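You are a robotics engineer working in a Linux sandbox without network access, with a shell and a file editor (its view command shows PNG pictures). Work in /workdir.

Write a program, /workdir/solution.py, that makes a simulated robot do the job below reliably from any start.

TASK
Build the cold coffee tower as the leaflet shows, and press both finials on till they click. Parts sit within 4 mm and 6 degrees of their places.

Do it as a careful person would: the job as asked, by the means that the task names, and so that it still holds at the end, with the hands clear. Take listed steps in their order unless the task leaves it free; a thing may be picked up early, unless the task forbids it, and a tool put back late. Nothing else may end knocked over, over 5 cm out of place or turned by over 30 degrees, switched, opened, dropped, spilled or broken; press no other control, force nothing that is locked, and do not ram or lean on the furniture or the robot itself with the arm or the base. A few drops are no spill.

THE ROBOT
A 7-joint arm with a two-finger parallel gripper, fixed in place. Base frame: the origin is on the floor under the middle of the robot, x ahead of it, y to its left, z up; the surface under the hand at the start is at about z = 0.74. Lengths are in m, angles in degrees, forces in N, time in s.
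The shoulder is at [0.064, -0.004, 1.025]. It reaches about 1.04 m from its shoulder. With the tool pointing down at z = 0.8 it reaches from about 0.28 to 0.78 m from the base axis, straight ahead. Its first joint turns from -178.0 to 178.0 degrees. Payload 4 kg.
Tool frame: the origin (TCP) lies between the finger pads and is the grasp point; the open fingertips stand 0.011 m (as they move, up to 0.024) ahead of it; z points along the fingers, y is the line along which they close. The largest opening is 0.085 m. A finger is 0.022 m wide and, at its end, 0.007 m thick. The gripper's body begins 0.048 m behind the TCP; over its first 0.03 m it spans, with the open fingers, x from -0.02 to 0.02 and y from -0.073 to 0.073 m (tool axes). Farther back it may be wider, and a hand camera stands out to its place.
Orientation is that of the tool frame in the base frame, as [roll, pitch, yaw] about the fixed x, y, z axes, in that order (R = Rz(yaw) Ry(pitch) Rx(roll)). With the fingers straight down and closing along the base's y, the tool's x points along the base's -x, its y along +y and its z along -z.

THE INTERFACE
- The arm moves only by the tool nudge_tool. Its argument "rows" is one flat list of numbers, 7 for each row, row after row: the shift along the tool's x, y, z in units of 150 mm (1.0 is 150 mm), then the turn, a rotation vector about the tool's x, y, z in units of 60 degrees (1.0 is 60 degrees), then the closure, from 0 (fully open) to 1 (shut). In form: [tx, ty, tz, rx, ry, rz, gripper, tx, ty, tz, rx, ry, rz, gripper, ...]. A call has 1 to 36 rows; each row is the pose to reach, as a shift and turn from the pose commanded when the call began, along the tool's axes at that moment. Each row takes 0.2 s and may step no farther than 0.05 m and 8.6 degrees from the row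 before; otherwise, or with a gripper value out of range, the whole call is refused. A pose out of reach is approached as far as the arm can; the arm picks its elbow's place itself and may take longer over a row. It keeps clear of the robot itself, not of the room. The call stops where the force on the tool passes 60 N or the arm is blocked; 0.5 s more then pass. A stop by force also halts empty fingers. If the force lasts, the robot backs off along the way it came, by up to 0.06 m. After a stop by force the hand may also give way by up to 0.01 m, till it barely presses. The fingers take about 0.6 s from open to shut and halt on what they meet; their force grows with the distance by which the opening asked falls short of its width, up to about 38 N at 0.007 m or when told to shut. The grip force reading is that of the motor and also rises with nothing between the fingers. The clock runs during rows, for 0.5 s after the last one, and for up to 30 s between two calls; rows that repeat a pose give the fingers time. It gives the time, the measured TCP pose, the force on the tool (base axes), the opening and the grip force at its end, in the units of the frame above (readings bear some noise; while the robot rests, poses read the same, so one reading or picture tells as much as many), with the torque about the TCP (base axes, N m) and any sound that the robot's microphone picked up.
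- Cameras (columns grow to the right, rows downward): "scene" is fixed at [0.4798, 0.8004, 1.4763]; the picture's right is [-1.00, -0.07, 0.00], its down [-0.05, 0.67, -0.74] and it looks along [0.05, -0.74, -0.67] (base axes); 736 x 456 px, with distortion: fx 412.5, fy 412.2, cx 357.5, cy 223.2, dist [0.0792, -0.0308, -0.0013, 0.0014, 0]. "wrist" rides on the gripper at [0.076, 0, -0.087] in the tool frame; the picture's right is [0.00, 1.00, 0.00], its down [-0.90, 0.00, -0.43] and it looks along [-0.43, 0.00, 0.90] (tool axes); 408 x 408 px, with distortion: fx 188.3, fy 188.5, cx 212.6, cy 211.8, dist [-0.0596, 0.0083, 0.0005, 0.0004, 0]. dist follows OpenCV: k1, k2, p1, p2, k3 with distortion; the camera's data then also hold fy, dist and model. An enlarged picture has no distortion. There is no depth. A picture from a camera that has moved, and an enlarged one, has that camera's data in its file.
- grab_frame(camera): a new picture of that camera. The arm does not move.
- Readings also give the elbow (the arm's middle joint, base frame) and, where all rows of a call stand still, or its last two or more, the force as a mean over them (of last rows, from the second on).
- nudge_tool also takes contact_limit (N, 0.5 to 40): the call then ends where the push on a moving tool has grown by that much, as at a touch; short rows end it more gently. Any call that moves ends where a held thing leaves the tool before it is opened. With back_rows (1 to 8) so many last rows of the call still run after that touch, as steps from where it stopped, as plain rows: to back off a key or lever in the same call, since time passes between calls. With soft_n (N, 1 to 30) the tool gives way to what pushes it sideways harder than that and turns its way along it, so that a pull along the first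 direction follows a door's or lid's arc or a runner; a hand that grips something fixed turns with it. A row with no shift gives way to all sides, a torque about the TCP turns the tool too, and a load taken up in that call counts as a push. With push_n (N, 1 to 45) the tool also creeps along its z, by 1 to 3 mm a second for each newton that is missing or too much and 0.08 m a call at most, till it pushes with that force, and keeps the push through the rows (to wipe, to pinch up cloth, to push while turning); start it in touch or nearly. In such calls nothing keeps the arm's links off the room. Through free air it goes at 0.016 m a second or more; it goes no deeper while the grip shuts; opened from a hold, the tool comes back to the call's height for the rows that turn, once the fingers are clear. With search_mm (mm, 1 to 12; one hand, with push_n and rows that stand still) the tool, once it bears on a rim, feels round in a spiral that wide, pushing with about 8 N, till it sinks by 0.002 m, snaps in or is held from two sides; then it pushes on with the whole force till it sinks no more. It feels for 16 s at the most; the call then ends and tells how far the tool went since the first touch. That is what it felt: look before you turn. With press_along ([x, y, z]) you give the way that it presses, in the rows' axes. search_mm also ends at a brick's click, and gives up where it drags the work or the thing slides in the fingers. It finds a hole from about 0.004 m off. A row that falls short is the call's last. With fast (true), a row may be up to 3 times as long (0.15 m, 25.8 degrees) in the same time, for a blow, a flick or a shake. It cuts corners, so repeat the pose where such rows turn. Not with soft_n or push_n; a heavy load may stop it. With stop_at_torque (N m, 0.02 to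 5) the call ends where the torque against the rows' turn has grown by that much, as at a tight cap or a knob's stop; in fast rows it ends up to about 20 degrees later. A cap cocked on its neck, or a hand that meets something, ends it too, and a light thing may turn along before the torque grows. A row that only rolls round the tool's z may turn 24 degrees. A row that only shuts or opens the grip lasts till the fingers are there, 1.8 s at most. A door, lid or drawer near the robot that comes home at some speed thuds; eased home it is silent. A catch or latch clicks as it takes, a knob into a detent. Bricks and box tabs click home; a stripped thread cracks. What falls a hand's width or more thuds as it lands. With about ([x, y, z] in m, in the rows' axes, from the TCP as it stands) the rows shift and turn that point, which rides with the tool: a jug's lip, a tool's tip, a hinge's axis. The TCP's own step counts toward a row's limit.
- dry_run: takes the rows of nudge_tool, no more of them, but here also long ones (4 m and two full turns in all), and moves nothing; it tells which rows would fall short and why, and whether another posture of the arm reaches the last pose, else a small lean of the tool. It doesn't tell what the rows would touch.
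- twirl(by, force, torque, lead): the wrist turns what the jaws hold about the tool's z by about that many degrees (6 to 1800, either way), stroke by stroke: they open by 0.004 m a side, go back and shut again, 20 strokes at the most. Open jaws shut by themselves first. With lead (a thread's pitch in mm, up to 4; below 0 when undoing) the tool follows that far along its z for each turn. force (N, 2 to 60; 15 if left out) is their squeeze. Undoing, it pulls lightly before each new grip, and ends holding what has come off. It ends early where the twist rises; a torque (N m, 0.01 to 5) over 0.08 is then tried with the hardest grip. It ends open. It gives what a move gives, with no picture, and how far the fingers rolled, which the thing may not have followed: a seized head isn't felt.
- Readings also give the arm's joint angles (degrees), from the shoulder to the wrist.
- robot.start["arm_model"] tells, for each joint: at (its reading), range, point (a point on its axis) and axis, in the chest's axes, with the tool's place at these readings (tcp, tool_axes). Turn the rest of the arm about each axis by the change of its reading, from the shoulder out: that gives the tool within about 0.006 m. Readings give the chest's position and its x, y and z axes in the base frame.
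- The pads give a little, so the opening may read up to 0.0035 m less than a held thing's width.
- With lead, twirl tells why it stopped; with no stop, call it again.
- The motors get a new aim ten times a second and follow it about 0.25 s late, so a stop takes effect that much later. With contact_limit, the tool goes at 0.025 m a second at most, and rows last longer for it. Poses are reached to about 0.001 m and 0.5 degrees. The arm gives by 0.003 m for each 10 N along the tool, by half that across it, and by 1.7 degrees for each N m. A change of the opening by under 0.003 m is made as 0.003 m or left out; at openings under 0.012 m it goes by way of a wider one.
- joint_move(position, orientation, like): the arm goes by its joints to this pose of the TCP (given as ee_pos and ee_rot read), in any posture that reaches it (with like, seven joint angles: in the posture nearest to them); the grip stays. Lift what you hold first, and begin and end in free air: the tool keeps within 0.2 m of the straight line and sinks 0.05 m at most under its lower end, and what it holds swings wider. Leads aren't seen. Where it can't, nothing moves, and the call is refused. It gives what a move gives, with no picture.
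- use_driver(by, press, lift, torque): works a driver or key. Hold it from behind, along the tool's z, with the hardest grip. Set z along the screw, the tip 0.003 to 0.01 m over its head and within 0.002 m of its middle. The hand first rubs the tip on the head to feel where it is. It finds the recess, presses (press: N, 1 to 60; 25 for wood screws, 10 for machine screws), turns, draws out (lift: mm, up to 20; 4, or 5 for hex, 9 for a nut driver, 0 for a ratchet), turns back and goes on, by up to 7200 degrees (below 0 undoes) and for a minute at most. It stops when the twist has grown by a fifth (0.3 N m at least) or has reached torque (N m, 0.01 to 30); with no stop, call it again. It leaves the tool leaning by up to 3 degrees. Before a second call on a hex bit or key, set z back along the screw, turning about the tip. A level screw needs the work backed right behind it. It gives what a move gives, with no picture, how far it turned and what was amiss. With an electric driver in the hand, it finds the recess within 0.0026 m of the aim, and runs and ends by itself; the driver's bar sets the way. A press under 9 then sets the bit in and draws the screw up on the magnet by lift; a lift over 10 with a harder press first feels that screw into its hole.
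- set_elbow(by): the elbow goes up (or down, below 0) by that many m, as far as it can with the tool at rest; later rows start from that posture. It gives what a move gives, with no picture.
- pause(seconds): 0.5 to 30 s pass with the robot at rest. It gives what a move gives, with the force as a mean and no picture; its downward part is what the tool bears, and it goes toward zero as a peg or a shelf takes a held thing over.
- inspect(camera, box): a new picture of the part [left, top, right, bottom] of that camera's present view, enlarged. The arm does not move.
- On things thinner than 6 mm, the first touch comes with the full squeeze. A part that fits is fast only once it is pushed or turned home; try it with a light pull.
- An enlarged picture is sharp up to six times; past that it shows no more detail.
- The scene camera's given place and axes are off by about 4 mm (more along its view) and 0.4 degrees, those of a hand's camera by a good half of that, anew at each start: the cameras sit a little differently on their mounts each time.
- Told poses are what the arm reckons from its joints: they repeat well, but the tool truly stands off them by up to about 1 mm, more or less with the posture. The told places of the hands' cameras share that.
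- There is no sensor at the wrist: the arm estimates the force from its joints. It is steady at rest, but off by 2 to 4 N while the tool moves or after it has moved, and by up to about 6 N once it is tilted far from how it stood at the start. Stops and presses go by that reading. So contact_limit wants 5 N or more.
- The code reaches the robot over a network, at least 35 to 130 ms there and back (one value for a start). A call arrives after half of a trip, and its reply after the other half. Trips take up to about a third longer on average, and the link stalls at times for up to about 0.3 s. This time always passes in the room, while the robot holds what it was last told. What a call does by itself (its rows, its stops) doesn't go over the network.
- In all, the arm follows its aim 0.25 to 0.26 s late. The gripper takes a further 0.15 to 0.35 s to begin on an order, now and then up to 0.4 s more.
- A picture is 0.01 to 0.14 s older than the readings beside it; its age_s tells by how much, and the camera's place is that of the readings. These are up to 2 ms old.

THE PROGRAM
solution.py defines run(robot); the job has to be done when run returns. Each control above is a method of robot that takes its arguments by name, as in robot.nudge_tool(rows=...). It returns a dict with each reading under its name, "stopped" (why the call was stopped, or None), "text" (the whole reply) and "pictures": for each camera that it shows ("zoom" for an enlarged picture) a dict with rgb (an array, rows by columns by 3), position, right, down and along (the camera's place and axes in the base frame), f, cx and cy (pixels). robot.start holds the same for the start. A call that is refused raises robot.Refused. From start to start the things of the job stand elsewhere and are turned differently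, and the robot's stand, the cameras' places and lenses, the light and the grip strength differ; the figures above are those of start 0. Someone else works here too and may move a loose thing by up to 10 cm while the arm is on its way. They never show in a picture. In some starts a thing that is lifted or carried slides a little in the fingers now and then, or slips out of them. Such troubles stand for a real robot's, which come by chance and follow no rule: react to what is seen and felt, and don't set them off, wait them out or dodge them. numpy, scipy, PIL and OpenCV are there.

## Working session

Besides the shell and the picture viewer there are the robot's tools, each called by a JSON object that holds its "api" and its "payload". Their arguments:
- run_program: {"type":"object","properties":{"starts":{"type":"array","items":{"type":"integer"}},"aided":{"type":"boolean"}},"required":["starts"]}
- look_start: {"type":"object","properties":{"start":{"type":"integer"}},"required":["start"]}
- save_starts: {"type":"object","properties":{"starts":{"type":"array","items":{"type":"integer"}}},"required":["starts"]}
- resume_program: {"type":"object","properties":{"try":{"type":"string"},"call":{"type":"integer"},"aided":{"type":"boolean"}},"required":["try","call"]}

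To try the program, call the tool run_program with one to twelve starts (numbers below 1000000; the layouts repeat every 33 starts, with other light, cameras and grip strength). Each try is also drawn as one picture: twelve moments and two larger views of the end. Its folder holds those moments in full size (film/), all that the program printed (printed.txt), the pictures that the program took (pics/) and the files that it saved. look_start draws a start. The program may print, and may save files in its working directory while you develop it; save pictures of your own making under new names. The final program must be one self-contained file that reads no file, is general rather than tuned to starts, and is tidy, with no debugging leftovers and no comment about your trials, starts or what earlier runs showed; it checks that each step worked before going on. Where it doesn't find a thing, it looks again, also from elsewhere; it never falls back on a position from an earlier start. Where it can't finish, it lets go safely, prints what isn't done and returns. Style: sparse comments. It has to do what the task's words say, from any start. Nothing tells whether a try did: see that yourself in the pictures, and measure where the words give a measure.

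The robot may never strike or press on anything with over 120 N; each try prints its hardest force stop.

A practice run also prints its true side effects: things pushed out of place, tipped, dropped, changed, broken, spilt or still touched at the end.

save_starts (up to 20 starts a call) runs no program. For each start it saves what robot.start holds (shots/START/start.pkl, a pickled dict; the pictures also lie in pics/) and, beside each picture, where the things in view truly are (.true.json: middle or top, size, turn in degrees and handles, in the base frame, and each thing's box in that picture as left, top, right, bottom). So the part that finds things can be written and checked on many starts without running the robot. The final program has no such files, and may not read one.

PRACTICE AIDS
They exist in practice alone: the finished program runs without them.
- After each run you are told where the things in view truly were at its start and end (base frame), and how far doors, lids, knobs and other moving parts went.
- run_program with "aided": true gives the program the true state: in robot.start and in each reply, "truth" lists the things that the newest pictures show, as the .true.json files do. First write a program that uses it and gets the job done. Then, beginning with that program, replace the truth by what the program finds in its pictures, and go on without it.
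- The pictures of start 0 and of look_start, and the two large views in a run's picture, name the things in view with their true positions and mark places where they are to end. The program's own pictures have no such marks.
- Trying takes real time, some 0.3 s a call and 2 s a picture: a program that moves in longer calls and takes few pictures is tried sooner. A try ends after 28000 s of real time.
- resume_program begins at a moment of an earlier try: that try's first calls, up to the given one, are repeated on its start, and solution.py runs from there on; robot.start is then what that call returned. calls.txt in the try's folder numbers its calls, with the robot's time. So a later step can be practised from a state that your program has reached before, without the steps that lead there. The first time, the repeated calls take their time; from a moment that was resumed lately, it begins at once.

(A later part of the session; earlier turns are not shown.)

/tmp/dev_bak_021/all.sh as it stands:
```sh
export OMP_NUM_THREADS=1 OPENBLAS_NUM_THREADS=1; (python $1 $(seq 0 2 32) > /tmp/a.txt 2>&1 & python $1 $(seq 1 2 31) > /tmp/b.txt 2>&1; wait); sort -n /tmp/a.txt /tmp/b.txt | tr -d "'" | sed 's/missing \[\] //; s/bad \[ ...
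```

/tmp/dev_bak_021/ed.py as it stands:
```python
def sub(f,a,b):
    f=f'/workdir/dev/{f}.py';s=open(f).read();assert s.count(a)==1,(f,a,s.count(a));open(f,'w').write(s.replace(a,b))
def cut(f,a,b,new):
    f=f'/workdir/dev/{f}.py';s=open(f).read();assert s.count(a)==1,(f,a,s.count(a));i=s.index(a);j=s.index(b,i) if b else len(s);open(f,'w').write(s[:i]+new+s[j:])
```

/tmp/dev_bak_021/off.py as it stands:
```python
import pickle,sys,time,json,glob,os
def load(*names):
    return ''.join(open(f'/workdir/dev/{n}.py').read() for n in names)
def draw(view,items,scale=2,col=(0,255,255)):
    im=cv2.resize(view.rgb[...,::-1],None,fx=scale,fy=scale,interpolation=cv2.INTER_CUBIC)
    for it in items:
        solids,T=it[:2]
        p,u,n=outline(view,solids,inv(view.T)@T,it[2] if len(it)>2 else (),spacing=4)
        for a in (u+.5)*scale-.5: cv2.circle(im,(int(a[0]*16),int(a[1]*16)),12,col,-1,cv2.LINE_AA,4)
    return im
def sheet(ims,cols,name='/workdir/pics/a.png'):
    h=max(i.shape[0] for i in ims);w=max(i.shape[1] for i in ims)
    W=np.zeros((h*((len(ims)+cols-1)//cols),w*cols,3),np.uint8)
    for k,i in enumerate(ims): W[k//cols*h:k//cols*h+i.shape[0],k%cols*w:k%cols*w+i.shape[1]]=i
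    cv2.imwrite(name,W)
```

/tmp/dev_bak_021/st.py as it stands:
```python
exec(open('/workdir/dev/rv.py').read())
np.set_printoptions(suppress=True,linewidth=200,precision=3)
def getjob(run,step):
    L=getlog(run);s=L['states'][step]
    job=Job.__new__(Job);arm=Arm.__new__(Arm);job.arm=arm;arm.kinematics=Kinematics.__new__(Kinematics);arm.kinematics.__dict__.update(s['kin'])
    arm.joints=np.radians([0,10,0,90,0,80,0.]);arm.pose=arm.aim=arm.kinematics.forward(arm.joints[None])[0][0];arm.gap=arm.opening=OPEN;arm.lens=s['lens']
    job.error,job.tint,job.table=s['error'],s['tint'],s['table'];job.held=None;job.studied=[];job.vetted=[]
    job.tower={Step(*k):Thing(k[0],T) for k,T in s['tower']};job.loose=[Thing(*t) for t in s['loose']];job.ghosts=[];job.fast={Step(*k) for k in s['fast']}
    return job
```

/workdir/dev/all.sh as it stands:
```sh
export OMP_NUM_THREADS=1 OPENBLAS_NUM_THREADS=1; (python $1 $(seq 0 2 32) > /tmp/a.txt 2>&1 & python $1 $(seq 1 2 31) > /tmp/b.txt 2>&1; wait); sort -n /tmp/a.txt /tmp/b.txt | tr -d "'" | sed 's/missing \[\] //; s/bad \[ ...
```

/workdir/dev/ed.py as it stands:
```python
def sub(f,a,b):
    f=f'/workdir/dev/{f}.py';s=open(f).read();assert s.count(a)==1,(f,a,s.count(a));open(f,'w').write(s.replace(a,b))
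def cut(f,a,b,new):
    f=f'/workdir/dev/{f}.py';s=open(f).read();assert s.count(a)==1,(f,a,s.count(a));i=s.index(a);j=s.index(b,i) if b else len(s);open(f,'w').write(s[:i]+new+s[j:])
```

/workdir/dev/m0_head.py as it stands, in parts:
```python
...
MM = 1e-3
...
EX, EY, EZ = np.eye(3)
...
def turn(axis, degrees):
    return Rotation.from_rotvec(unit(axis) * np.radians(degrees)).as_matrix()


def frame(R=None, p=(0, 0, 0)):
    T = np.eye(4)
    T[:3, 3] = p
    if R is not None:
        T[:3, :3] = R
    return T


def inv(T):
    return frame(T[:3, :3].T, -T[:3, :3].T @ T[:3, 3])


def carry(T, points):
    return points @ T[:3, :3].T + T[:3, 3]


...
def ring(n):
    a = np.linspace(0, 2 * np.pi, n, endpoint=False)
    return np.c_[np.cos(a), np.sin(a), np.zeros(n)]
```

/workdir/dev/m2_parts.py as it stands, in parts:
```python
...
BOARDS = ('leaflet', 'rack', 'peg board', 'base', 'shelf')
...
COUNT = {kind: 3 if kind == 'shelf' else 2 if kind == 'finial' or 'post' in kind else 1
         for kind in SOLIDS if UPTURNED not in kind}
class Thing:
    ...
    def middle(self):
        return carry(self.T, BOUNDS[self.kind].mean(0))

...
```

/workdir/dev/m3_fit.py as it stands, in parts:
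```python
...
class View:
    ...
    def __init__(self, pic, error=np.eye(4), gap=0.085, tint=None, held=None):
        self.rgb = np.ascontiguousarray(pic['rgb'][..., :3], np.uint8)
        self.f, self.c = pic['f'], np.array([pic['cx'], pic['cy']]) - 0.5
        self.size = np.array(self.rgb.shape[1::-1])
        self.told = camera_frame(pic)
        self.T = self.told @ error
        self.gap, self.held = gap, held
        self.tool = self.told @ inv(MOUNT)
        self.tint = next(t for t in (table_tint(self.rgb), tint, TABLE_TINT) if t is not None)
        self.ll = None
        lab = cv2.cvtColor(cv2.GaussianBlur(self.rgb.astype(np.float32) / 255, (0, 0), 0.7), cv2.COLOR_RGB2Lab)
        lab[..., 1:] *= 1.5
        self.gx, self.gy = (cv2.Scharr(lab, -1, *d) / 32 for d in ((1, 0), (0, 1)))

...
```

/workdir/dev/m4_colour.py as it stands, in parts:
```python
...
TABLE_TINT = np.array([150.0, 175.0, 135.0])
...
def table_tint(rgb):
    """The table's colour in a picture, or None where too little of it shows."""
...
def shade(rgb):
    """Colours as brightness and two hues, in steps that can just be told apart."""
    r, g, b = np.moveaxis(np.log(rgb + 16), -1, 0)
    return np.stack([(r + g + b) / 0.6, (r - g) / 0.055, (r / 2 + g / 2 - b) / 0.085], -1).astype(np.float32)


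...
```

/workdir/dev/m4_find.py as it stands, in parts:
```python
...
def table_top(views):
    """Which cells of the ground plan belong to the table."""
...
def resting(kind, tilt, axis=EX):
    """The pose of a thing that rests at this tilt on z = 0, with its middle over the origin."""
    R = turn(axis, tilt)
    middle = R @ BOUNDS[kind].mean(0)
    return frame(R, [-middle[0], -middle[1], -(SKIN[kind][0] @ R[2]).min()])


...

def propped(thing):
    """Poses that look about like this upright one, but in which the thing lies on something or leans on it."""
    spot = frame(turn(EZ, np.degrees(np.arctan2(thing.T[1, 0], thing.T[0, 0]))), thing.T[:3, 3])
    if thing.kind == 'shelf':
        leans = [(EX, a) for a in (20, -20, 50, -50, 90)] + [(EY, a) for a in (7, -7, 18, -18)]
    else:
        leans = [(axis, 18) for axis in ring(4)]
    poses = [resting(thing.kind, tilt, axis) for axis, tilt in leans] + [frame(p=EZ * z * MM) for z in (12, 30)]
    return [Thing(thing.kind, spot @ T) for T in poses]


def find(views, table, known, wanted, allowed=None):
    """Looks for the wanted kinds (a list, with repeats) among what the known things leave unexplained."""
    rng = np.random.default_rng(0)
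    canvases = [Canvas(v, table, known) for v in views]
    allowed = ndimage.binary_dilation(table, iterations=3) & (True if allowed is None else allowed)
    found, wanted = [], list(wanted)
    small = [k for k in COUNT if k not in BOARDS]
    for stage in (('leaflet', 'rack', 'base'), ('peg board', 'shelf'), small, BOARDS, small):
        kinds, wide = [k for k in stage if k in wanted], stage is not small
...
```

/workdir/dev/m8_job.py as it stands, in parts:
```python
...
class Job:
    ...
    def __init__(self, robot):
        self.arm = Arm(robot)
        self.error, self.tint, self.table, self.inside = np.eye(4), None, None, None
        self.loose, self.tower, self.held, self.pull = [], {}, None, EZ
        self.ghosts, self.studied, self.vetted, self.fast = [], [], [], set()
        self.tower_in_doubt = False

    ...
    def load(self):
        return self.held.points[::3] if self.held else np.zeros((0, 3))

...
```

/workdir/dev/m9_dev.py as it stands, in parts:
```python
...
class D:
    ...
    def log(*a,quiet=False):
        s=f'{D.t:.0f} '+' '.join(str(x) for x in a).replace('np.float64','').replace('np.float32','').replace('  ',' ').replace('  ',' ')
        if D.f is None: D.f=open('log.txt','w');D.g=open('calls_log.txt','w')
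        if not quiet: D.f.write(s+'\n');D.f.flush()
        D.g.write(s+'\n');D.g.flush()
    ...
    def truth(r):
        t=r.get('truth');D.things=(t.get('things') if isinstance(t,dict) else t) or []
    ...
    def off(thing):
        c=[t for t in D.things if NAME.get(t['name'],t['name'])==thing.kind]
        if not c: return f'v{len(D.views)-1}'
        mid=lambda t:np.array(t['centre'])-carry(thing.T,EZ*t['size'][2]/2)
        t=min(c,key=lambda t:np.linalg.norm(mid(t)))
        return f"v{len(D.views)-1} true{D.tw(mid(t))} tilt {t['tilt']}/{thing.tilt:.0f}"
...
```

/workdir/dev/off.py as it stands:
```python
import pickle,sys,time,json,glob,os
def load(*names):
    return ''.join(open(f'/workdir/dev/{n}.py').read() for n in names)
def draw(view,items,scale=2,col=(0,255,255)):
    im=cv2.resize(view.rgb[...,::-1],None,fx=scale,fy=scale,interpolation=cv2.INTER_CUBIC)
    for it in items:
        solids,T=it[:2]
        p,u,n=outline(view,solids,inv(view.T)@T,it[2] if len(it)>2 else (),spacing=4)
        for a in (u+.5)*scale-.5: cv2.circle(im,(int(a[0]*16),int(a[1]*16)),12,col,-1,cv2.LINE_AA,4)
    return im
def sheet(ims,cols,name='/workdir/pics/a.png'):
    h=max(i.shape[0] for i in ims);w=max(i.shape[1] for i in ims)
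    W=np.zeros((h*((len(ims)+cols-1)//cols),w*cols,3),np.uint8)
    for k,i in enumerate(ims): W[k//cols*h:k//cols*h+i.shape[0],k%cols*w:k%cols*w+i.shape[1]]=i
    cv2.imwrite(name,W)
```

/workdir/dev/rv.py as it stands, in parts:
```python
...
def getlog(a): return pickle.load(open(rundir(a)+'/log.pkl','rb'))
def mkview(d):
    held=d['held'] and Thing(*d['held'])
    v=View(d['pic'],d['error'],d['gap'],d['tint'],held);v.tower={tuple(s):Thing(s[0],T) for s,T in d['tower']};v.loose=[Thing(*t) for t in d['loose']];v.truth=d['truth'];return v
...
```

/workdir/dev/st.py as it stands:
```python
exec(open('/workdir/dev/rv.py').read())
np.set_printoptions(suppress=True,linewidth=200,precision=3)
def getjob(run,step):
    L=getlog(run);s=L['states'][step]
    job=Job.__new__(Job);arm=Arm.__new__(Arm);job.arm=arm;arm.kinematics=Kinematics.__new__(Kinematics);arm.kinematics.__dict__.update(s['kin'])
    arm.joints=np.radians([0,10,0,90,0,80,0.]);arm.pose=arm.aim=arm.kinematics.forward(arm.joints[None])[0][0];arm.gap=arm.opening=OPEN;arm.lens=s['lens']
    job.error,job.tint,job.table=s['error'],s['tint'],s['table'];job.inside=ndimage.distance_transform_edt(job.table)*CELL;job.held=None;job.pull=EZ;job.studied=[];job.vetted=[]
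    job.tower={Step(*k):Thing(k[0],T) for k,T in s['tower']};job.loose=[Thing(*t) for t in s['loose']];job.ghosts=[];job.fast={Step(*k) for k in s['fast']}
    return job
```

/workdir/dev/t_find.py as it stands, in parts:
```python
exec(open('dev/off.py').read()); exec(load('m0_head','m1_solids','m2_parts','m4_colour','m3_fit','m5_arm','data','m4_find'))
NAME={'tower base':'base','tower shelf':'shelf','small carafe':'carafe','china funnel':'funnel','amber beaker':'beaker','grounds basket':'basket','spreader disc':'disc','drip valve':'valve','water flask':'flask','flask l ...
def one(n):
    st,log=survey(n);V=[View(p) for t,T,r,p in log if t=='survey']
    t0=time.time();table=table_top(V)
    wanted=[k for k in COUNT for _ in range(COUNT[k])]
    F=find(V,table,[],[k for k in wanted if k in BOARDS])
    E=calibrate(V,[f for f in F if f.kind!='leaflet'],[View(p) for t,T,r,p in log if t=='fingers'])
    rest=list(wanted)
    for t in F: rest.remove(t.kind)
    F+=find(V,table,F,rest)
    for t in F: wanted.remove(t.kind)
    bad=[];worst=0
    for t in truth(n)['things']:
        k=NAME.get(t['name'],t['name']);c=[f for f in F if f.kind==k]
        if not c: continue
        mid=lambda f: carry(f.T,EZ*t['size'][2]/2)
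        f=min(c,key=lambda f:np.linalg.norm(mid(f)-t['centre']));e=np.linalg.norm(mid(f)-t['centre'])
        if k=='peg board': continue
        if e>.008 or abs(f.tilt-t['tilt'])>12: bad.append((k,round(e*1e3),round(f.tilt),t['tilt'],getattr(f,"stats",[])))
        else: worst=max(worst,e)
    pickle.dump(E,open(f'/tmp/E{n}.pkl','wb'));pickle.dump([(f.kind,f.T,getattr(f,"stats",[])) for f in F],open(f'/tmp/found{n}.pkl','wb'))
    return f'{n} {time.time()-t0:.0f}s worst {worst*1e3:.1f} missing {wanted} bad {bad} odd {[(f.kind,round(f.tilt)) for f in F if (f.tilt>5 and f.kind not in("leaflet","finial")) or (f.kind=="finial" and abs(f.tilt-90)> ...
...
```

```bash
cd /workdir; export OMP_NUM_THREADS=1 OPENBLAS_NUM_THREADS=1; grep -v "call \|view" runs/026_start115/calls_log.txt | cut -c1-130 | head -32; bash dev/all.sh dev/t_find.py | cut -c1-220
```

```text
11 POSTURE [ -1. -0. -0. 106. -9. 71. 72.] [ 7. -0. 7. 107. -9. 71. 72.]
14 POSTURE [-34. 1. -0. 105. -9. 72. 78.] [-10. 0. 24. 106. -9. 72. 78.]
35  found leaflet [0.791 0.046 0.87 ] 61 0.53 3.16 0.38 36226
35  found rack [ 0.567 -0.322 0.755] 0 0.47 3.13 0.69 22682
35  found base [ 0.509 -0.02 0.76 ] 0 0.36 2.73 1.03 19904
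35  found peg board [0.554 0.279 0.753] 0 0.22 2.56 1.29 12916
35  found shelf [0.565 0.517 0.746] 0 0.44 2.52 1.49 6009
35  found shelf [0.556 0.312 0.746] 0 0.2 0.9 1.27 4988
35  found shelf [0.389 0.127 0.746] 0 0.46 2.12 0.96 5784
35  found flask [ 0.668 -0.274 0.771] 59 0.23 3.8 0.22 2552
35  found lid [ 0.406 -0.255 0.755] 0 0.37 1.87 0.61 1737
35  found valve [ 0.423 -0.395 0.763] 0 0.44 1.67 0.87 1693
35  found disc [ 0.668 -0.335 0.747] 0
35  found basket [ 0.437 -0.148 0.768] 0 0.36 1.29 1.25 2120
35  found medium post [0.554 0.404 0.836] 0 0.33 1.93 1.34 1247
35  found short post [0.613 0.138 0.779] 1 0.33 2.56 1.14 742
35  found medium post [0.554 0.354 0.836] 0 0.31 1.36 1.46 1353
35  found short post [0.595 0.259 0.779] 1 0.25 2.32 1.46 749
35  found finial [0.595 0.259 0.78 ] 7 0.2 1.03 0.86 287
35  found long post [0.414 0.311 0.75 ] 90 0.17 1.37 1.59 1921
35 survey [ 0.0003 -0.0015 0.0066 -0.0043 0.0004 0.0019] ['long post', 'carafe', 'funnel', 'beaker', 'finial']
35  search all ['long post', 'carafe', 'funnel', 'beaker', 'finial']
92  found finial [0.41 0.484 0.749] 93 0.44 2.5 0.13 389
92 STEP 1 carafe real 367 cpu 102
92  search all ['long post', 'carafe', 'funnel', 'beaker']
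146 STUCK the carafe is not to be found
146 END 1 0 real 463 cpu 130
          ~~~^^^
          ~~~^^^
    F=find(V,table,[],[k for k in wanted if k in BOARDS])
    F=find(V,table,[],[k for k in wanted if k in BOARDS])
    s,V,F=one(n);print(s,flush=True)
    s,V,F=one(n);print(s,flush=True)
  File "/workdir/dev/t_find.py", line 27, in <module>
  File "/workdir/dev/t_find.py", line 27, in <module>
  File "/workdir/dev/t_find.py", line 7, in one
  File "/workdir/dev/t_find.py", line 7, in one
  File "<string>", line 838, in find
  File "<string>", line 838, in find
NameError: name BANDS is not defined. Did you mean: BOARDS?
NameError: name BANDS is not defined. Did you mean: BOARDS?
Traceback (most recent call last):
Traceback (most recent call last):
```

```bash
cd /workdir; export OMP_NUM_THREADS=1 OPENBLAS_NUM_THREADS=1; S=0.7 C=4 python3 dev/rv.py 026_start115 1p 2p 4p 5p 8p 9p 10p 11p; cat dev/m4_colour.py | cut -c1-200; python3 - <<'EOF'
import pickle,glob,numpy as np
np.set_printoptions(precision=2,suppress=True)
for f in sorted(glob.glob('/workdir/runs/026_*/log.pkl')):
    L=pickle.load(open(f,'rb'));print(f[-11:-8],np.array([v['tint'] for v in L['views'][:13:3]]).ravel())
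EOF
```

```text
# ---------------------------------------------------------------- colours

TABLE_TINT = np.array([150.0, 175.0, 135.0])
PALETTE = {
    GREEN: '353f25 90ab7c 90ab7c 90ab7c 90ab7c 90ab7c 90ab7c 90ab7c 90ab7c 90ab7c 90ab7c 90ab7c',
    WOOD: '191206 341c0b 58351f 58361f 58361f 5b3922 62402a 65432d 6a4833 6e4e39 7c5e4a aa9282',
    BRASS: '250d03 311801 5d3204 57390d 4a3f15 644408 53562c 725714 755421 9d8337 b6ae55 ccd88f',
    PINE: '5a4421 86693a b3945b b7995e bea265 cbb577 ccb578 cdb87b d0c084 d1c387 d2c58a d3c68b',
    WHITE: '2e2a1f 504b3c 7b7762 817d67 a7a690 a7a690 a7a690 a7a690 a7a690 e7f3e7 e7f3e7 e7f3e7',
    BLACK: '0b0e08 1b1b18 1e1f1b 1e231b 2f302c 2b3931 333b31 383934 50514c 555752 6d706e 6f7270',
    AQUA: '5d7b71 5d7b71 5d7b71 5d7b71 5d7b71 5d7b71 5d7b71 5d7b71 5d7b71 5d7b71 627e73 c0e1e1',
    BLUE: '1d3a59 1d3a59 203b55 1d3a5a 233e56 313c4d 284456 324b53 234964 344e5b 3e554d 7992aa',
    AMBER: '612505 5c290b 5b2e0e 5d2d0d 642b09 5c3515 703008 4e3c20 573a1b 663518 584d2f 605f3c',
    GROUNDS: '060303 0f0906 1a100b 281c14 281c14 281c14 281c14 281c14 281c14 281c14 281c14 281c14',
    STEEL: '33422a 3e4f34 485b3d 485b3d 485b3d 606651 707766 7d8477 8e958d 929a93 a1aaa7 d8e2eb',
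    PAPER: '341f14 705f49 6c604e d3d2c5 d3d2c5 d3d2c5 d3d2c5 d3d2c5 d3d2c5 d3d2c5 d3d2c5 d3d2c5',
}


def table_tint(rgb):
    """The table's colour in a picture, or None where too little of it shows."""
    p = rgb[::4, ::4].reshape(-1, 3).astype(float)
    green = p[(p[:, 1] > 1.04 * p[:, 0]) & (p[:, 1] > 1.12 * p[:, 2]) & (p[:, 1] > 60)]
    if len(green) < 0.04 * len(p):
        return None
    return np.median(green[green[:, 1] >= np.median(green[:, 1])], axis=0)


def shade(rgb):
    """Colours as brightness and two hues, in steps that can just be told apart."""
    r, g, b = np.moveaxis(np.log(rgb + 16), -1, 0)
    return np.stack([(r + g + b) / 0.6, (r - g) / 0.055, (r / 2 + g / 2 - b) / 0.085], -1).astype(np.float32)


SAMPLES = [shade(np.frombuffer(bytes.fromhex(PALETTE[c]), np.uint8).reshape(-1, 3).astype(float))
           for c in sorted(PALETTE)]


def likelihoods(rgb, tint):
    """For each pixel, the log of the chance that it shows each material."""
    x = shade(rgb * (TABLE_TINT / tint)).reshape(-1, 3)
    p = np.column_stack([((1 + ((x[:, None] - s) ** 2).sum(2) / 6) ** -4.5).mean(1) for s in SAMPLES]) + 1e-9
    return np.log(p / p.sum(1, keepdims=True) + 0.015).reshape(*rgb.shape[:2], -1).astype(np.float32)
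112 [170. 188. 147. 161. 177. 140. 150. 168. 127. 141. 158. 120. 141. 156.
 120.]
113 [156. 170. 126. 187. 199. 153. 147. 160. 115. 159. 173. 125. 148. 161.
 120.]
114 [168. 188. 139. 192. 209. 163. 180. 197. 148. 162. 183. 131. 151. 169.
 123.]
115 [150. 175. 135. 150. 175. 135. 150. 175. 135. 121. 126.  84. 121. 126.
  84.]
116 [158. 165. 118. 160. 168. 121. 174. 183. 138. 179. 187. 140. 172. 179.
 125.]
117 [172. 191. 152. 191. 208. 172. 161. 177. 139. 163. 181. 141. 178. 196.
 158.]
118 [112. 123.  91. 148. 161. 129. 142. 156. 126. 125. 136. 105. 140. 150.
 114.]
119 [151. 166. 130. 191. 205. 167. 143. 157. 121. 147. 162. 122. 144. 157.
 123.]
120 [180. 200. 172. 193. 211. 184. 184. 203. 171. 165. 186. 152. 180. 199.
 171.]
121 [131. 151. 106. 159. 179. 136. 162. 183. 140. 145. 166. 120. 143. 163.
 114.]
122 [133. 160. 127. 171. 195. 169. 173. 199. 172. 165. 195. 160. 147. 174.
 141.]
123 [143. 158. 116. 179. 193. 153. 177. 193. 153. 167. 184. 141. 134. 149.
 108.]
```

View /workdir/pics/a.png

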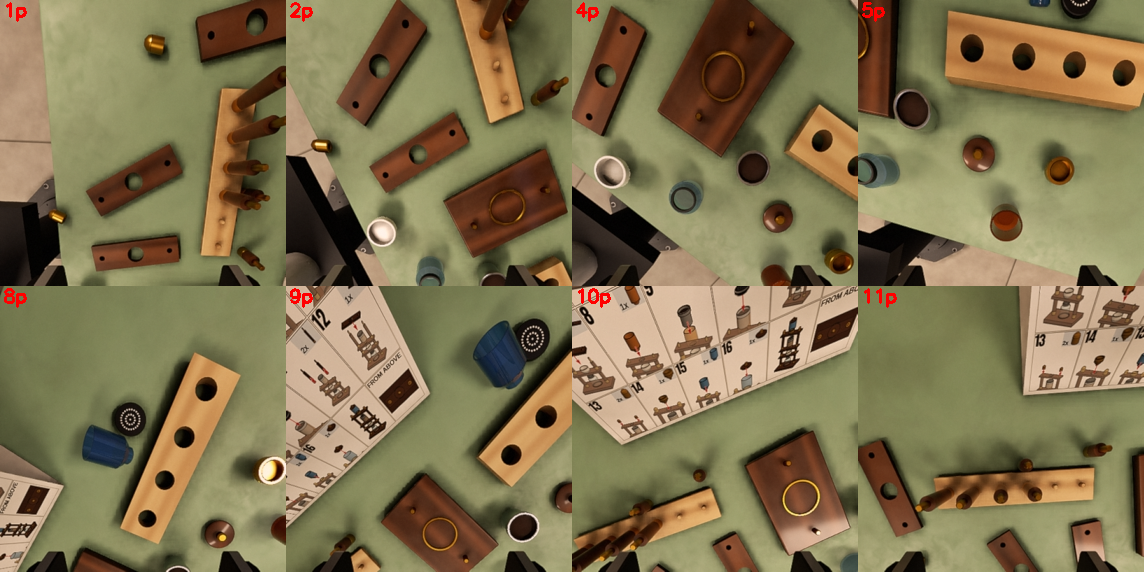

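{"api": "save_starts", "payload": {"starts": [1000,1001,1002,1003,1004,1005,1006,1007,1008,1009,1010,1011,1012,1013,1014,1015,1016,1017,1018,1019]}}

```text
shots/1000: start.pkl, pics/000_scene.true.json, pics/000_wrist.true.json
shots/1001: start.pkl, pics/000_scene.true.json, pics/000_wrist.true.json
shots/1002: start.pkl, pics/000_scene.true.json, pics/000_wrist.true.json
shots/1003: start.pkl, pics/000_scene.true.json, pics/000_wrist.true.json
shots/1004: start.pkl, pics/000_scene.true.json, pics/000_wrist.true.json
shots/1005: start.pkl, pics/000_scene.true.json, pics/000_wrist.true.json
shots/1006: start.pkl, pics/000_scene.true.json, pics/000_wrist.true.json
shots/1007: start.pkl, pics/000_scene.true.json, pics/000_wrist.true.json
shots/1008: start.pkl, pics/000_scene.true.json, pics/000_wrist.true.json
shots/1009: start.pkl, pics/000_scene.true.json, pics/000_wrist.true.json
shots/1010: start.pkl, pics/000_scene.true.json, pics/000_wrist.true.json
shots/1011: start.pkl, pics/000_scene.true.json, pics/000_wrist.true.json
shots/1012: start.pkl, pics/000_scene.true.json, pics/000_wrist.true.json
shots/1013: start.pkl, pics/000_scene.true.json, pics/000_wrist.true.json
shots/1014: start.pkl, pics/000_scene.true.json, pics/000_wrist.true.json
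shots/1015: start.pkl, pics/000_scene.true.json, pics/000_wrist.true.json
shots/1016: start.pkl, pics/000_scene.true.json, pics/000_wrist.true.json
shots/1017: start.pkl, pics/000_scene.true.json, pics/000_wrist.true.json
shots/1018: start.pkl, pics/000_scene.true.json, pics/000_wrist.true.json
shots/1019: start.pkl, pics/000_scene.true.json, pics/000_wrist.true.json
```

{"api": "save_starts", "payload": {"starts": [1020,1021,1022,1023,1024,1025,1026,1027,1028,1029,1030,1031,1032,1033,1034,1035,1036,1037,1038,1039]}}

```text
shots/1020: start.pkl, pics/000_scene.true.json, pics/000_wrist.true.json
shots/1021: start.pkl, pics/000_scene.true.json, pics/000_wrist.true.json
shots/1022: start.pkl, pics/000_scene.true.json, pics/000_wrist.true.json
shots/1023: start.pkl, pics/000_scene.true.json, pics/000_wrist.true.json
shots/1024: start.pkl, pics/000_scene.true.json, pics/000_wrist.true.json
shots/1025: start.pkl, pics/000_scene.true.json, pics/000_wrist.true.json
shots/1026: start.pkl, pics/000_scene.true.json, pics/000_wrist.true.json
shots/1027: start.pkl, pics/000_scene.true.json, pics/000_wrist.true.json
shots/1028: start.pkl, pics/000_scene.true.json, pics/000_wrist.true.json
shots/1029: start.pkl, pics/000_scene.true.json, pics/000_wrist.true.json
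shots/1030: start.pkl, pics/000_scene.true.json, pics/000_wrist.true.json
shots/1031: start.pkl, pics/000_scene.true.json, pics/000_wrist.true.json
shots/1032: start.pkl, pics/000_scene.true.json, pics/000_wrist.true.json
shots/1033: start.pkl, pics/000_scene.true.json, pics/000_wrist.true.json
shots/1034: start.pkl, pics/000_scene.true.json, pics/000_wrist.true.json
shots/1035: start.pkl, pics/000_scene.true.json, pics/000_wrist.true.json
shots/1036: start.pkl, pics/000_scene.true.json, pics/000_wrist.true.json
shots/1037: start.pkl, pics/000_scene.true.json, pics/000_wrist.true.json
shots/1038: start.pkl, pics/000_scene.true.json, pics/000_wrist.true.json
shots/1039: start.pkl, pics/000_scene.true.json, pics/000_wrist.true.json
```

{"api": "save_starts", "payload": {"starts": [1040,1041,1042,1043,1044,1045,1046,1047,1048,1049,1050,1051,1052,1053,1054,1055,1056,1057,1058,1059]}}

```text
shots/1040: start.pkl, pics/000_scene.true.json, pics/000_wrist.true.json
shots/1041: start.pkl, pics/000_scene.true.json, pics/000_wrist.true.json
shots/1042: start.pkl, pics/000_scene.true.json, pics/000_wrist.true.json
shots/1043: start.pkl, pics/000_scene.true.json, pics/000_wrist.true.json
shots/1044: start.pkl, pics/000_scene.true.json, pics/000_wrist.true.json
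shots/1045: start.pkl, pics/000_scene.true.json, pics/000_wrist.true.json
shots/1046: start.pkl, pics/000_scene.true.json, pics/000_wrist.true.json
shots/1047: start.pkl, pics/000_scene.true.json, pics/000_wrist.true.json
shots/1048: start.pkl, pics/000_scene.true.json, pics/000_wrist.true.json
shots/1049: start.pkl, pics/000_scene.true.json, pics/000_wrist.true.json
shots/1050: start.pkl, pics/000_scene.true.json, pics/000_wrist.true.json
shots/1051: start.pkl, pics/000_scene.true.json, pics/000_wrist.true.json
shots/1052: start.pkl, pics/000_scene.true.json, pics/000_wrist.true.json
shots/1053: start.pkl, pics/000_scene.true.json, pics/000_wrist.true.json
shots/1054: start.pkl, pics/000_scene.true.json, pics/000_wrist.true.json
shots/1055: start.pkl, pics/000_scene.true.json, pics/000_wrist.true.json
shots/1056: start.pkl, pics/000_scene.true.json, pics/000_wrist.true.json
shots/1057: start.pkl, pics/000_scene.true.json, pics/000_wrist.true.json
shots/1058: start.pkl, pics/000_scene.true.json, pics/000_wrist.true.json
shots/1059: start.pkl, pics/000_scene.true.json, pics/000_wrist.true.json
```

{"api": "save_starts", "payload": {"starts": [1060,1061,1062,1063,1064,1065,1066,1067,1068,1069,1070,1071,1072,1073,1074,1075,1076,1077,1078,1079]}}

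```text
shots/1060: start.pkl, pics/000_scene.true.json, pics/000_wrist.true.json
shots/1061: start.pkl, pics/000_scene.true.json, pics/000_wrist.true.json
shots/1062: start.pkl, pics/000_scene.true.json, pics/000_wrist.true.json
shots/1063: start.pkl, pics/000_scene.true.json, pics/000_wrist.true.json
shots/1064: start.pkl, pics/000_scene.true.json, pics/000_wrist.true.json
shots/1065: start.pkl, pics/000_scene.true.json, pics/000_wrist.true.json
shots/1066: start.pkl, pics/000_scene.true.json, pics/000_wrist.true.json
shots/1067: start.pkl, pics/000_scene.true.json, pics/000_wrist.true.json
shots/1068: start.pkl, pics/000_scene.true.json, pics/000_wrist.true.json
shots/1069: start.pkl, pics/000_scene.true.json, pics/000_wrist.true.json
shots/1070: start.pkl, pics/000_scene.true.json, pics/000_wrist.true.json
shots/1071: start.pkl, pics/000_scene.true.json, pics/000_wrist.true.json
shots/1072: start.pkl, pics/000_scene.true.json, pics/000_wrist.true.json
shots/1073: start.pkl, pics/000_scene.true.json, pics/000_wrist.true.json
shots/1074: start.pkl, pics/000_scene.true.json, pics/000_wrist.true.json
shots/1075: start.pkl, pics/000_scene.true.json, pics/000_wrist.true.json
shots/1076: start.pkl, pics/000_scene.true.json, pics/000_wrist.true.json
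shots/1077: start.pkl, pics/000_scene.true.json, pics/000_wrist.true.json
shots/1078: start.pkl, pics/000_scene.true.json, pics/000_wrist.true.json
shots/1079: start.pkl, pics/000_scene.true.json, pics/000_wrist.true.json
```

{"api": "save_starts", "payload": {"starts": [1080,1081,1082,1083,1084,1085,1086,1087,1088,1089,1090,1091,1092,1093,1094,1095,1096,1097,1098,115]}}

```text
shots/1080: start.pkl, pics/000_scene.true.json, pics/000_wrist.true.json
shots/1081: start.pkl, pics/000_scene.true.json, pics/000_wrist.true.json
shots/1082: start.pkl, pics/000_scene.true.json, pics/000_wrist.true.json
shots/1083: start.pkl, pics/000_scene.true.json, pics/000_wrist.true.json
shots/1084: start.pkl, pics/000_scene.true.json, pics/000_wrist.true.json
shots/1085: start.pkl, pics/000_scene.true.json, pics/000_wrist.true.json
shots/1086: start.pkl, pics/000_scene.true.json, pics/000_wrist.true.json
shots/1087: start.pkl, pics/000_scene.true.json, pics/000_wrist.true.json
shots/1088: start.pkl, pics/000_scene.true.json, pics/000_wrist.true.json
shots/1089: start.pkl, pics/000_scene.true.json, pics/000_wrist.true.json
shots/1090: start.pkl, pics/000_scene.true.json, pics/000_wrist.true.json
shots/1091: start.pkl, pics/000_scene.true.json, pics/000_wrist.true.json
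shots/1092: start.pkl, pics/000_scene.true.json, pics/000_wrist.true.json
shots/1093: start.pkl, pics/000_scene.true.json, pics/000_wrist.true.json
shots/1094: start.pkl, pics/000_scene.true.json, pics/000_wrist.true.json
shots/1095: start.pkl, pics/000_scene.true.json, pics/000_wrist.true.json
shots/1096: start.pkl, pics/000_scene.true.json, pics/000_wrist.true.json
shots/1097: start.pkl, pics/000_scene.true.json, pics/000_wrist.true.json
shots/1098: start.pkl, pics/000_scene.true.json, pics/000_wrist.true.json
shots/115: start.pkl, pics/000_scene.true.json, pics/000_wrist.true.json
```

```bash
cd /workdir/dev; export OMP_NUM_THREADS=1 OPENBLAS_NUM_THREADS=1; cat > /tmp/e6.py <<'EOF'
from ed import *
cut('m4_colour','def table_tint(rgb):','def shade(','''def table_tint(rgb, last=None):
    """The table's colour in a picture, or else the one last seen. At first the table is the commonest green."""
    p = rgb[::4, ::4, :3].reshape(-1, 3) + 0.5
    hue = np.log(p[:, ::2] / p[:, 1:2])
    green = (hue.sum(1) < -0.25) & (p[:, 1] > 60)
    if green.any():
        usual = np.median(hue[green], axis=0) if last is None else np.log(last[::2] / last[1])
        green &= (np.abs(hue - usual) < [0.08, 0.14]).all(1)
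    if green.mean() < 0.04:
        return TABLE_TINT if last is None else last
    p = p[green]
    return np.median(p[p[:, 1] >= np.median(p[:, 1])], axis=0)


''')
sub('m3_fit','self.tint = next(t for t in (table_tint(self.rgb), tint, TABLE_TINT) if t is not None)','self.tint = table_tint(self.rgb, tint)')
sub('m8_job','self.error, self.tint, self.table, self.inside = np.eye(4), None, None, None','self.error, self.tint = np.eye(4), table_tint(self.arm.lens[\'rgb\'])\n        self.table = self.inside = None')
EOF
PYTHONPATH=. python3 /tmp/e6.py; cd ..; sed -i "s/'data','m4_find'))/'data','m4_find','m6_plan'))/; s/V=\[View(p) for t,T,r,p in log if t=='survey'\]/tt=table_tint(st['pictures']['wrist']['rgb']);V=[View(p,tint=tt) for t,T,r,p in log if t=='survey']/" dev/t_find.py; cat > dev/cams.py <<'EOF'
exec(open('dev/off.py').read()); exec(load('m0_head','m1_solids','m2_parts','m4_colour'))
R=[]
for n in list(range(33))+[115]+list(range(1000,1099)):
    rgb=pickle.load(open(f'shots/{n}/start.pkl','rb'))['pictures']['wrist']['rgb'][...,:3];t=table_tint(rgb)
    g=rgb.astype(np.float32).mean(2);hp=g-cv2.GaussianBlur(g,(0,0),1.5);p=rgb+.5;m=(np.abs(np.log(p[...,::2]/p[...,1:2])-np.log(t[::2]/t[1]))<[.08,.14]).all(2)&(g>60)
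    noise=1.48*np.median(np.abs(hp[ndimage.binary_erosion(m,iterations=4)]))
    a,b=[np.hypot(*np.gradient(cv2.GaussianBlur(g,(0,0),s))) for s in (.5,2)];e=b>np.percentile(b,99);sharp=np.percentile(a[e],80)/np.percentile(b[e],80)
    R.append((n,t[1],t[0]/t[1],t[2]/t[1],t[0]*t[2]/t[1]**2,noise,sharp,m.mean()))
R=np.array(R)
for j,name in enumerate('G R/G B/G RB/GG noise sharp share'.split(),1):
    o=np.argsort(R[:,j]);print(name,'med',np.median(R[:,j]).round(2),'seen',R[:33,j].min().round(2),R[:33,j].max().round(2),'| low',[(int(R[i,0]),float(R[i,j].round(2))) for i in o[:4]],'high',[(int(R[i,0]),float(R[i,j].round(2))) for i in o[-4:]])
EOF
python3 dev/cams.py; bash dev/all.sh dev/t_find.py | cut -c1-200
```

```text
G med 194.5 seen 154.5 254.5 | low [(1096, 145.5), (25, 154.5), (1064, 156.5), (1091, 159.5)] high [(26, 230.5), (29, 233.5), (16, 237.5), (1, 254.5)]
R/G med 0.92 seen 0.84 0.97 | low [(16, 0.84), (1064, 0.87), (25, 0.87), (1081, 0.87)] high [(1023, 0.97), (1033, 0.98), (1031, 1.0), (115, 1.01)]
B/G med 0.8 seen 0.71 0.88 | low [(7, 0.71), (115, 0.72), (1015, 0.72), (6, 0.72)] high [(29, 0.85), (1083, 0.85), (1064, 0.88), (16, 0.88)]
RB/GG med 0.74 seen 0.68 0.76 | low [(1015, 0.66), (1089, 0.68), (7, 0.68), (1007, 0.68)] high [(9, 0.76), (1092, 0.76), (29, 0.76), (5, 0.76)]
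noise med 1.14 seen 0.74 2.21 | low [(1078, 0.71), (1040, 0.73), (13, 0.74), (1010, 0.74)] high [(1076, 2.14), (30, 2.17), (16, 2.21), (1037, 2.24)]
sharp med 2.2 seen 1.74 2.64 | low [(1062, 1.67), (1089, 1.74), (12, 1.74), (1078, 1.76)] high [(1054, 2.63), (1070, 2.64), (9, 2.64), (1037, 2.66)]
share med 0.37 seen 0.21 0.48 | low [(1093, 0.17), (1027, 0.18), (1002, 0.18), (1041, 0.19)] high [(1080, 0.47), (13, 0.48), (1021, 0.49), (1039, 0.49)]
          ~~~^^^
          ~~~^^^
       ~~~~^^^^^^^^^^^^^^^^
       ~~~~^^^^^^^^^^^^^^^^
    F+=find(V,table,F,rest)
    F+=find(V,table,F,rest)
    s,V,F=one(n);print(s,flush=True)
    s,V,F=one(n);print(s,flush=True)
  File "/workdir/dev/t_find.py", line 11, in one
  File "/workdir/dev/t_find.py", line 11, in one
  File "/workdir/dev/t_find.py", line 27, in <module>
  File "/workdir/dev/t_find.py", line 27, in <module>
  File "<string>", line 846, in find
  File "<string>", line 846, in find
NameError: name D is not defined
NameError: name D is not defined
Traceback (most recent call last):
Traceback (most recent call last):
```

```bash
cd /workdir; export OMP_NUM_THREADS=1 OPENBLAS_NUM_THREADS=1; sed -i 's/hue.sum(1) < -0.25/hue.sum(1) < -0.18/' dev/m4_colour.py; sed -i '/D.fits = fits/d' dev/m4_find.py; bash dev/all.sh dev/t_find.py | cut -c1-200; python3 - <<'EOF'
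exec(open('/workdir/dev/st.py').read())
L=getlog('026_start115');t=table_tint(pickle.load(open('shots/115/start.pkl','rb'))['pictures']['wrist']['rgb']);V=[]
for d in L['views'][:13]: d['tint']=t;V.append(mkview(d));t=V[-1].tint
del V[3];table=table_top(V);W=[k for k in COUNT for _ in range(COUNT[k])]
F=find(V,table,[],[k for k in W if k in BOARDS]);F+=find(V,table,F,[k for k in W if k not in BOARDS])
print(t,[(f.kind,round(f.tilt),*map(float,f.stats[:3])) for f in F if hasattr(f,'stats')],len(F))
EOF
```

```text
0 19s worst 1.9 
1 19s worst 2.9 
2 21s worst 1.7 odd [(flask, 58)]
3 22s worst 2.7 
4 19s worst 2.0 
5 17s worst 2.0 odd [(short post, 90)]
6 21s worst 1.7 
7 22s worst 2.3 
8 22s worst 1.7 odd [(beaker, 90), (short post, 90), (short post, 90)]
9 19s worst 1.7 odd [(flask, 60)]
10 24s worst 1.6 
11 18s worst 1.7 
12 21s worst 1.8 odd [(flask, 59), (short post, 90), (funnel, 57)]
13 24s worst 2.2 odd [(flask, 92), (funnel, 57)]
14 25s worst 1.5 
15 18s worst 2.1 odd [(short post, 71), (finial, 0)]
16 20s worst 2.0 odd [(flask, 58), (finial, 42)]
17 20s worst 1.1 missing [short post] bad [(short post, 223, 1, 0, [0.41, (2.13), (0.84), 350])] odd [(valve, 53), (finial, 50)]
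18 27s worst 1.9 missing [medium post] bad [(medium post, 50, 0, 0, [0.37, (2.7), (0.55), 799]), (short post, 123, 0, 0, [0.32, (1.54), (0.69), 795])] odd [(funnel, 53)]
19 23s worst 2.5 odd [(beaker, 90)]
20 19s worst 2.0 odd [(finial, 32)]
21 22s worst 2.2 
22 20s worst 2.0 odd [(valve, 54)]
23 19s worst 1.6 
24 21s worst 3.1 odd [(flask, 58)]
25 19s worst 1.9 
26 19s worst 1.4 
27 26s worst 1.6 odd [(beaker, 90)]
28 20s worst 2.1 odd [(flask, 90)]
29 22s worst 1.9 
30 27s worst 1.9 odd [(flask, 91), (beaker, 89)]
31 18s worst 2.0 odd [(flask, 62)]
32 24s worst 2.2 odd [(beaker, 91), (flask, 76)]
[142.5 143.5  96.5] [('leaflet', 61, 0.53, 3.09, 0.35), ('rack', 0, 0.47, 3.84, 0.22), ('base', 1, 0.36, 3.53, 0.44), ('shelf', 0, 0.46, 3.8, 0.17), ('shelf', 0, 0.44, 3.49, 0.43), ('shelf', 0, 0.47, 3.75, 0.21), ('peg board', 2, 0.22, 3.04, 0.89), ('flask', 58, 0.23, 3.86, 0.17), ('carafe', 1, 0.39, 3.17, 0.13), ('basket', 1, 0.31, 2.76, 0.36), ('lid', 1, 0.3, 3.35, 0.54), ('valve', 1, 0.32, 3.16, 0.63), ('beaker', 1, 0.25, 3.46, 0.2), ('funnel', 1, 0.42, 2.72, 0.31), ('long post', 1, 0.29, 2.37, 0.86), ('long post', 0, 0.25, 2.33, 0.88), ('medium post', 1, 0.22, 2.39, 0.88), ('medium post', 0, 0.23, 2.13, 1.1), ('finial', 90, 0.3, 3.15, 0.46), ('short post', 1, 0.21, 2.42, 1.24), ('short post', 0, 0.25, 2.56, 0.93), ('finial', 23, 0.25, 2.17, 0.49)] 23
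```

```bash
cd /workdir/dev; export OMP_NUM_THREADS=1 OPENBLAS_NUM_THREADS=1; cat > /tmp/e7.py <<'EOF'
from ed import *
cut('m4_find','def propped(thing):','def find(views,','''def propped(thing):
    """Poses that look about like this upright one, but in which the thing leans on something or lies on it."""
    spot = frame(turn(EZ, np.degrees(np.arctan2(thing.T[1, 0], thing.T[0, 0]))), thing.T[:3, 3])
    if thing.kind == 'shelf':
        poses = [resting('shelf', tilt) for tilt in (20, -20, 50, -50, 90)]
        poses += [resting('shelf', tilt, EY) for tilt in (7, -7, 18, -18)] + [frame(p=EZ * z * MM) for z in (12, 30)]
    else:
        poses = [resting(thing.kind, 18, axis) for axis in ring(4)]
    return [Thing(thing.kind, spot @ T) for T in poses]


''')
EOF
PYTHONPATH=. python3 /tmp/e7.py; cd ..; (python3 dev/t_find.py 17 16 | cut -c1-300 & python3 dev/t_find.py 18 20| cut -c1-300; wait); python3 - <<'EOF'
import pickle
exec(open('/workdir/dev/st.py').read())
for n in (17,18):
    print([(k,Thing(k,T).middle.round(3).tolist(),round(Thing(k,T).tilt),*map(float,s)) for k,T,s in pickle.load(open(f'/tmp/found{n}.pkl','rb')) if 'post' in k or k=='finial'])
    print([(t['name'],t['centre']) for t in truth(n)['things'] if 'post' in t['name']])
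EOF
```

```text
17 20s worst 1.1 missing [] bad [] odd [('valve', 53), ('finial', 50)]
16 20s worst 2.0 missing [] bad [] odd [('flask', 58), ('finial', 42)]
18 26s worst 1.9 missing [] bad [('short post', 123, 0, 0, [0.32, (1.54), (0.68), 795])] odd [('funnel', 53)]
20 19s worst 2.0 missing [] bad [] odd [('finial', 30)]
[('long post', [0.537, 0.483, 0.824], 0, 0.41, 2.51, 0.52, 1399.0), ('long post', [0.535, 0.433, 0.824], 0, 0.36, 2.4, 0.49, 1514.0), ('medium post', [0.533, 0.383, 0.811], 0, 0.36, 2.11, 0.48, 1030.0), ('finial', [0.288, 0.375, 0.751], 90, 0.4, 3.59, 0.2, 417.0), ('medium post', [0.532, 0.333, 0.812], 0, 0.37, 2.05, 0.51, 799.0), ('finial', [0.371, 0.357, 0.751], 50, 0.32, 3.45, 0.33, 413.0), ('short post', [0.371, 0.455, 0.78], 1, 0.41, 2.13, 0.84, 350.0), ('short post', [0.202, 0.309, 0.78], 1, 0.44, 1.39, 0.8, 355.0)]
[('medium post', [0.533, 0.383, 0.812]), ('medium post', [0.531, 0.333, 0.812]), ('short post', [0.202, 0.309, 0.78]), ('short post', [0.37, 0.455, 0.78]), ('long post', [0.536, 0.483, 0.824]), ('long post', [0.534, 0.433, 0.824])]
[('medium post', [0.667, 0.223, 0.812], 0, 0.37, 2.7, 0.55, 799.0), ('long post', [0.642, 0.32, 0.824], 0, 0.4, 2.27, 0.62, 877.0), ('finial', [0.456, 0.288, 0.751], 90, 0.28, 3.85, 0.09, 551.0), ('finial', [0.566, 0.467, 0.75], 90, 0.28, 4.01, 0.03, 469.0), ('long post', [0.654, 0.272, 0.824], 0, 0.35, 2.53, 0.56, 728.0), ('short post', [0.679, 0.175, 0.792], 0, 0.2, 1.93, 1.24, 558.0), ('short post', [0.459, 0.077, 0.791], 0, 0.32, 1.54, 0.68, 795.0), ('medium post', [0.679, 0.175, 0.812], 0, 0.4, 1.15, 0.69, 768.0)]
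[('medium post', [0.667, 0.223, 0.812]), ('medium post', [0.679, 0.175, 0.812]), ('short post', [0.518, 0.185, 0.792]), ('short post', [0.459, 0.078, 0.792]), ('long post', [0.642, 0.32, 0.824]), ('long post', [0.655, 0.272, 0.824])]
```

```bash
cd /workdir; export OMP_NUM_THREADS=1 OPENBLAS_NUM_THREADS=1; cat > /tmp/d3.py <<'EOF'
import sys;sys.argv=['x']
exec(open('/workdir/dev/t_find.py').read())
_w=worth
def worth(t,c):
    r=_w(t,c)
    if 'post' in t.kind and (np.linalg.norm(t.middle[:2]-[.679,.175])<.02 or np.linalg.norm(t.middle[:2]-[.518,.185])<.015 and t.tilt<30 and t.kind=='short post'): print(t.kind,t.middle.round(3),round(t.tilt),getattr(t,'stats',''),round(r[0]),round(r[1],2),r[2])
    return r
_s=seeds
def seeds(c,k,*a): print('stage',k);return _s(c,k,*a)
print(one(18)[0])
EOF
python3 /tmp/d3.py | cut -c1-150 | head -60
```

```text
stage ['leaflet', 'rack', 'base']
stage ['peg board', 'shelf']
stage ['short post', 'medium post', 'long post', 'carafe', 'funnel', 'beaker', 'basket', 'disc', 'finial', 'valve', 'flask', 'lid']
long post [0.682 0.16  0.824] 0  -892 2.61 1083.0
medium post [0.682 0.16  0.812] 0  -347 2.38 870.0
short post [0.682 0.16  0.792] 0  3 1.99 587.0
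short post [0.682 0.16  0.792] 0  3 1.99 587.0
short post [0.68  0.175 0.792] 0  1084 1.24 556.0
short post [0.68  0.175 0.792] 0  1084 1.24 556.0
short post [0.679 0.175 0.792] 0 [0.2] 1075 1.24 558.0
short post [0.679 0.175 0.792] 0 [0.2] 1075 1.24 558.0
stage ['short post', 'medium post']
medium post [0.68  0.175 0.811] 0  830 0.73 592.0
medium post [0.682 0.16  0.812] 0  -937 2.61 737.0
short post [0.685 0.18  0.791] 0  -81 1.88 227.0
short post [0.515 0.185 0.792] 0  610 1.2 618.0
short post [0.682 0.16  0.792] 0  -512 2.32 436.0
medium post [0.68  0.175 0.811] 0  830 0.73 592.0
medium post [0.679 0.175 0.811] 0  899 0.63 608.0
short post [0.515 0.185 0.792] 0  610 1.2 618.0
short post [0.517 0.185 0.792] 0  796 0.97 613.0
medium post [0.679 0.175 0.811] 0  899 0.63 608.0
medium post [0.679 0.175 0.812] 0 [0.4] 880 0.69 768.0
medium post [0.679 0.175 0.812] 0 [0.4] 880 0.69 768.0
18 25s worst 1.9 missing [] bad [('short post', 123, 0, 0, [0.32, (1.54), (0.68), 795])] odd [('funnel', 53)]
```

```bash
cd /workdir; export OMP_NUM_THREADS=1 OPENBLAS_NUM_THREADS=1; python3 - <<'EOF'
import pickle
exec(open('/workdir/dev/st.py').read())
for src in ('/tmp','/workdir/dev/found'):
  out=[]
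  for n in range(33):
    F=[Thing(k,T) for k,T,s in pickle.load(open(f'{src}/found{n}.pkl','rb'))];b=[f for f in F if f.kind=='peg board'][0]
    p=carry(inv(b.T),np.array([t['centre'] for t in truth(n)['things'] if t['name'] in('long post','medium post')]))*1e3
    e=np.c_[(p[:,0]-25+25)%50-25,p[:,1]].mean(0)
    if abs(e).max()>2.5: out.append((n,e.round(1).tolist()))
  print(src,out)
for f in sorted(glob.glob('/workdir/runs/02[156]_*/log.pkl')):
    L=pickle.load(open(f,'rb'));s=L['states'].get(1)
    if not s: continue
    F=[Thing(*t) for t in s['loose']];b=[x for x in F if x.kind=='peg board'][0];P=[x.middle for x in F if x.kind in('long post','medium post')]
    p=carry(inv(b.T),np.array(P))*1e3;e=np.c_[(p[:,0])%50-25,p[:,1]].mean(0)
    if abs(e).max()>2.5: print(f[-20:-8],e.round(1))
EOF
```

```text
/tmp [(3, [-2.6, -0.8]), (11, [6.7, -0.6]), (18, [14.8, -0.7]), (24, [-1.2, 2.7])]
/workdir/dev/found [(3, [-2.6, -0.8]), (11, [6.8, -0.5]), (24, [-1.2, 2.7]), (32, [6.8, -1.2])]
026_start115 [ 2.1 46.6]
```

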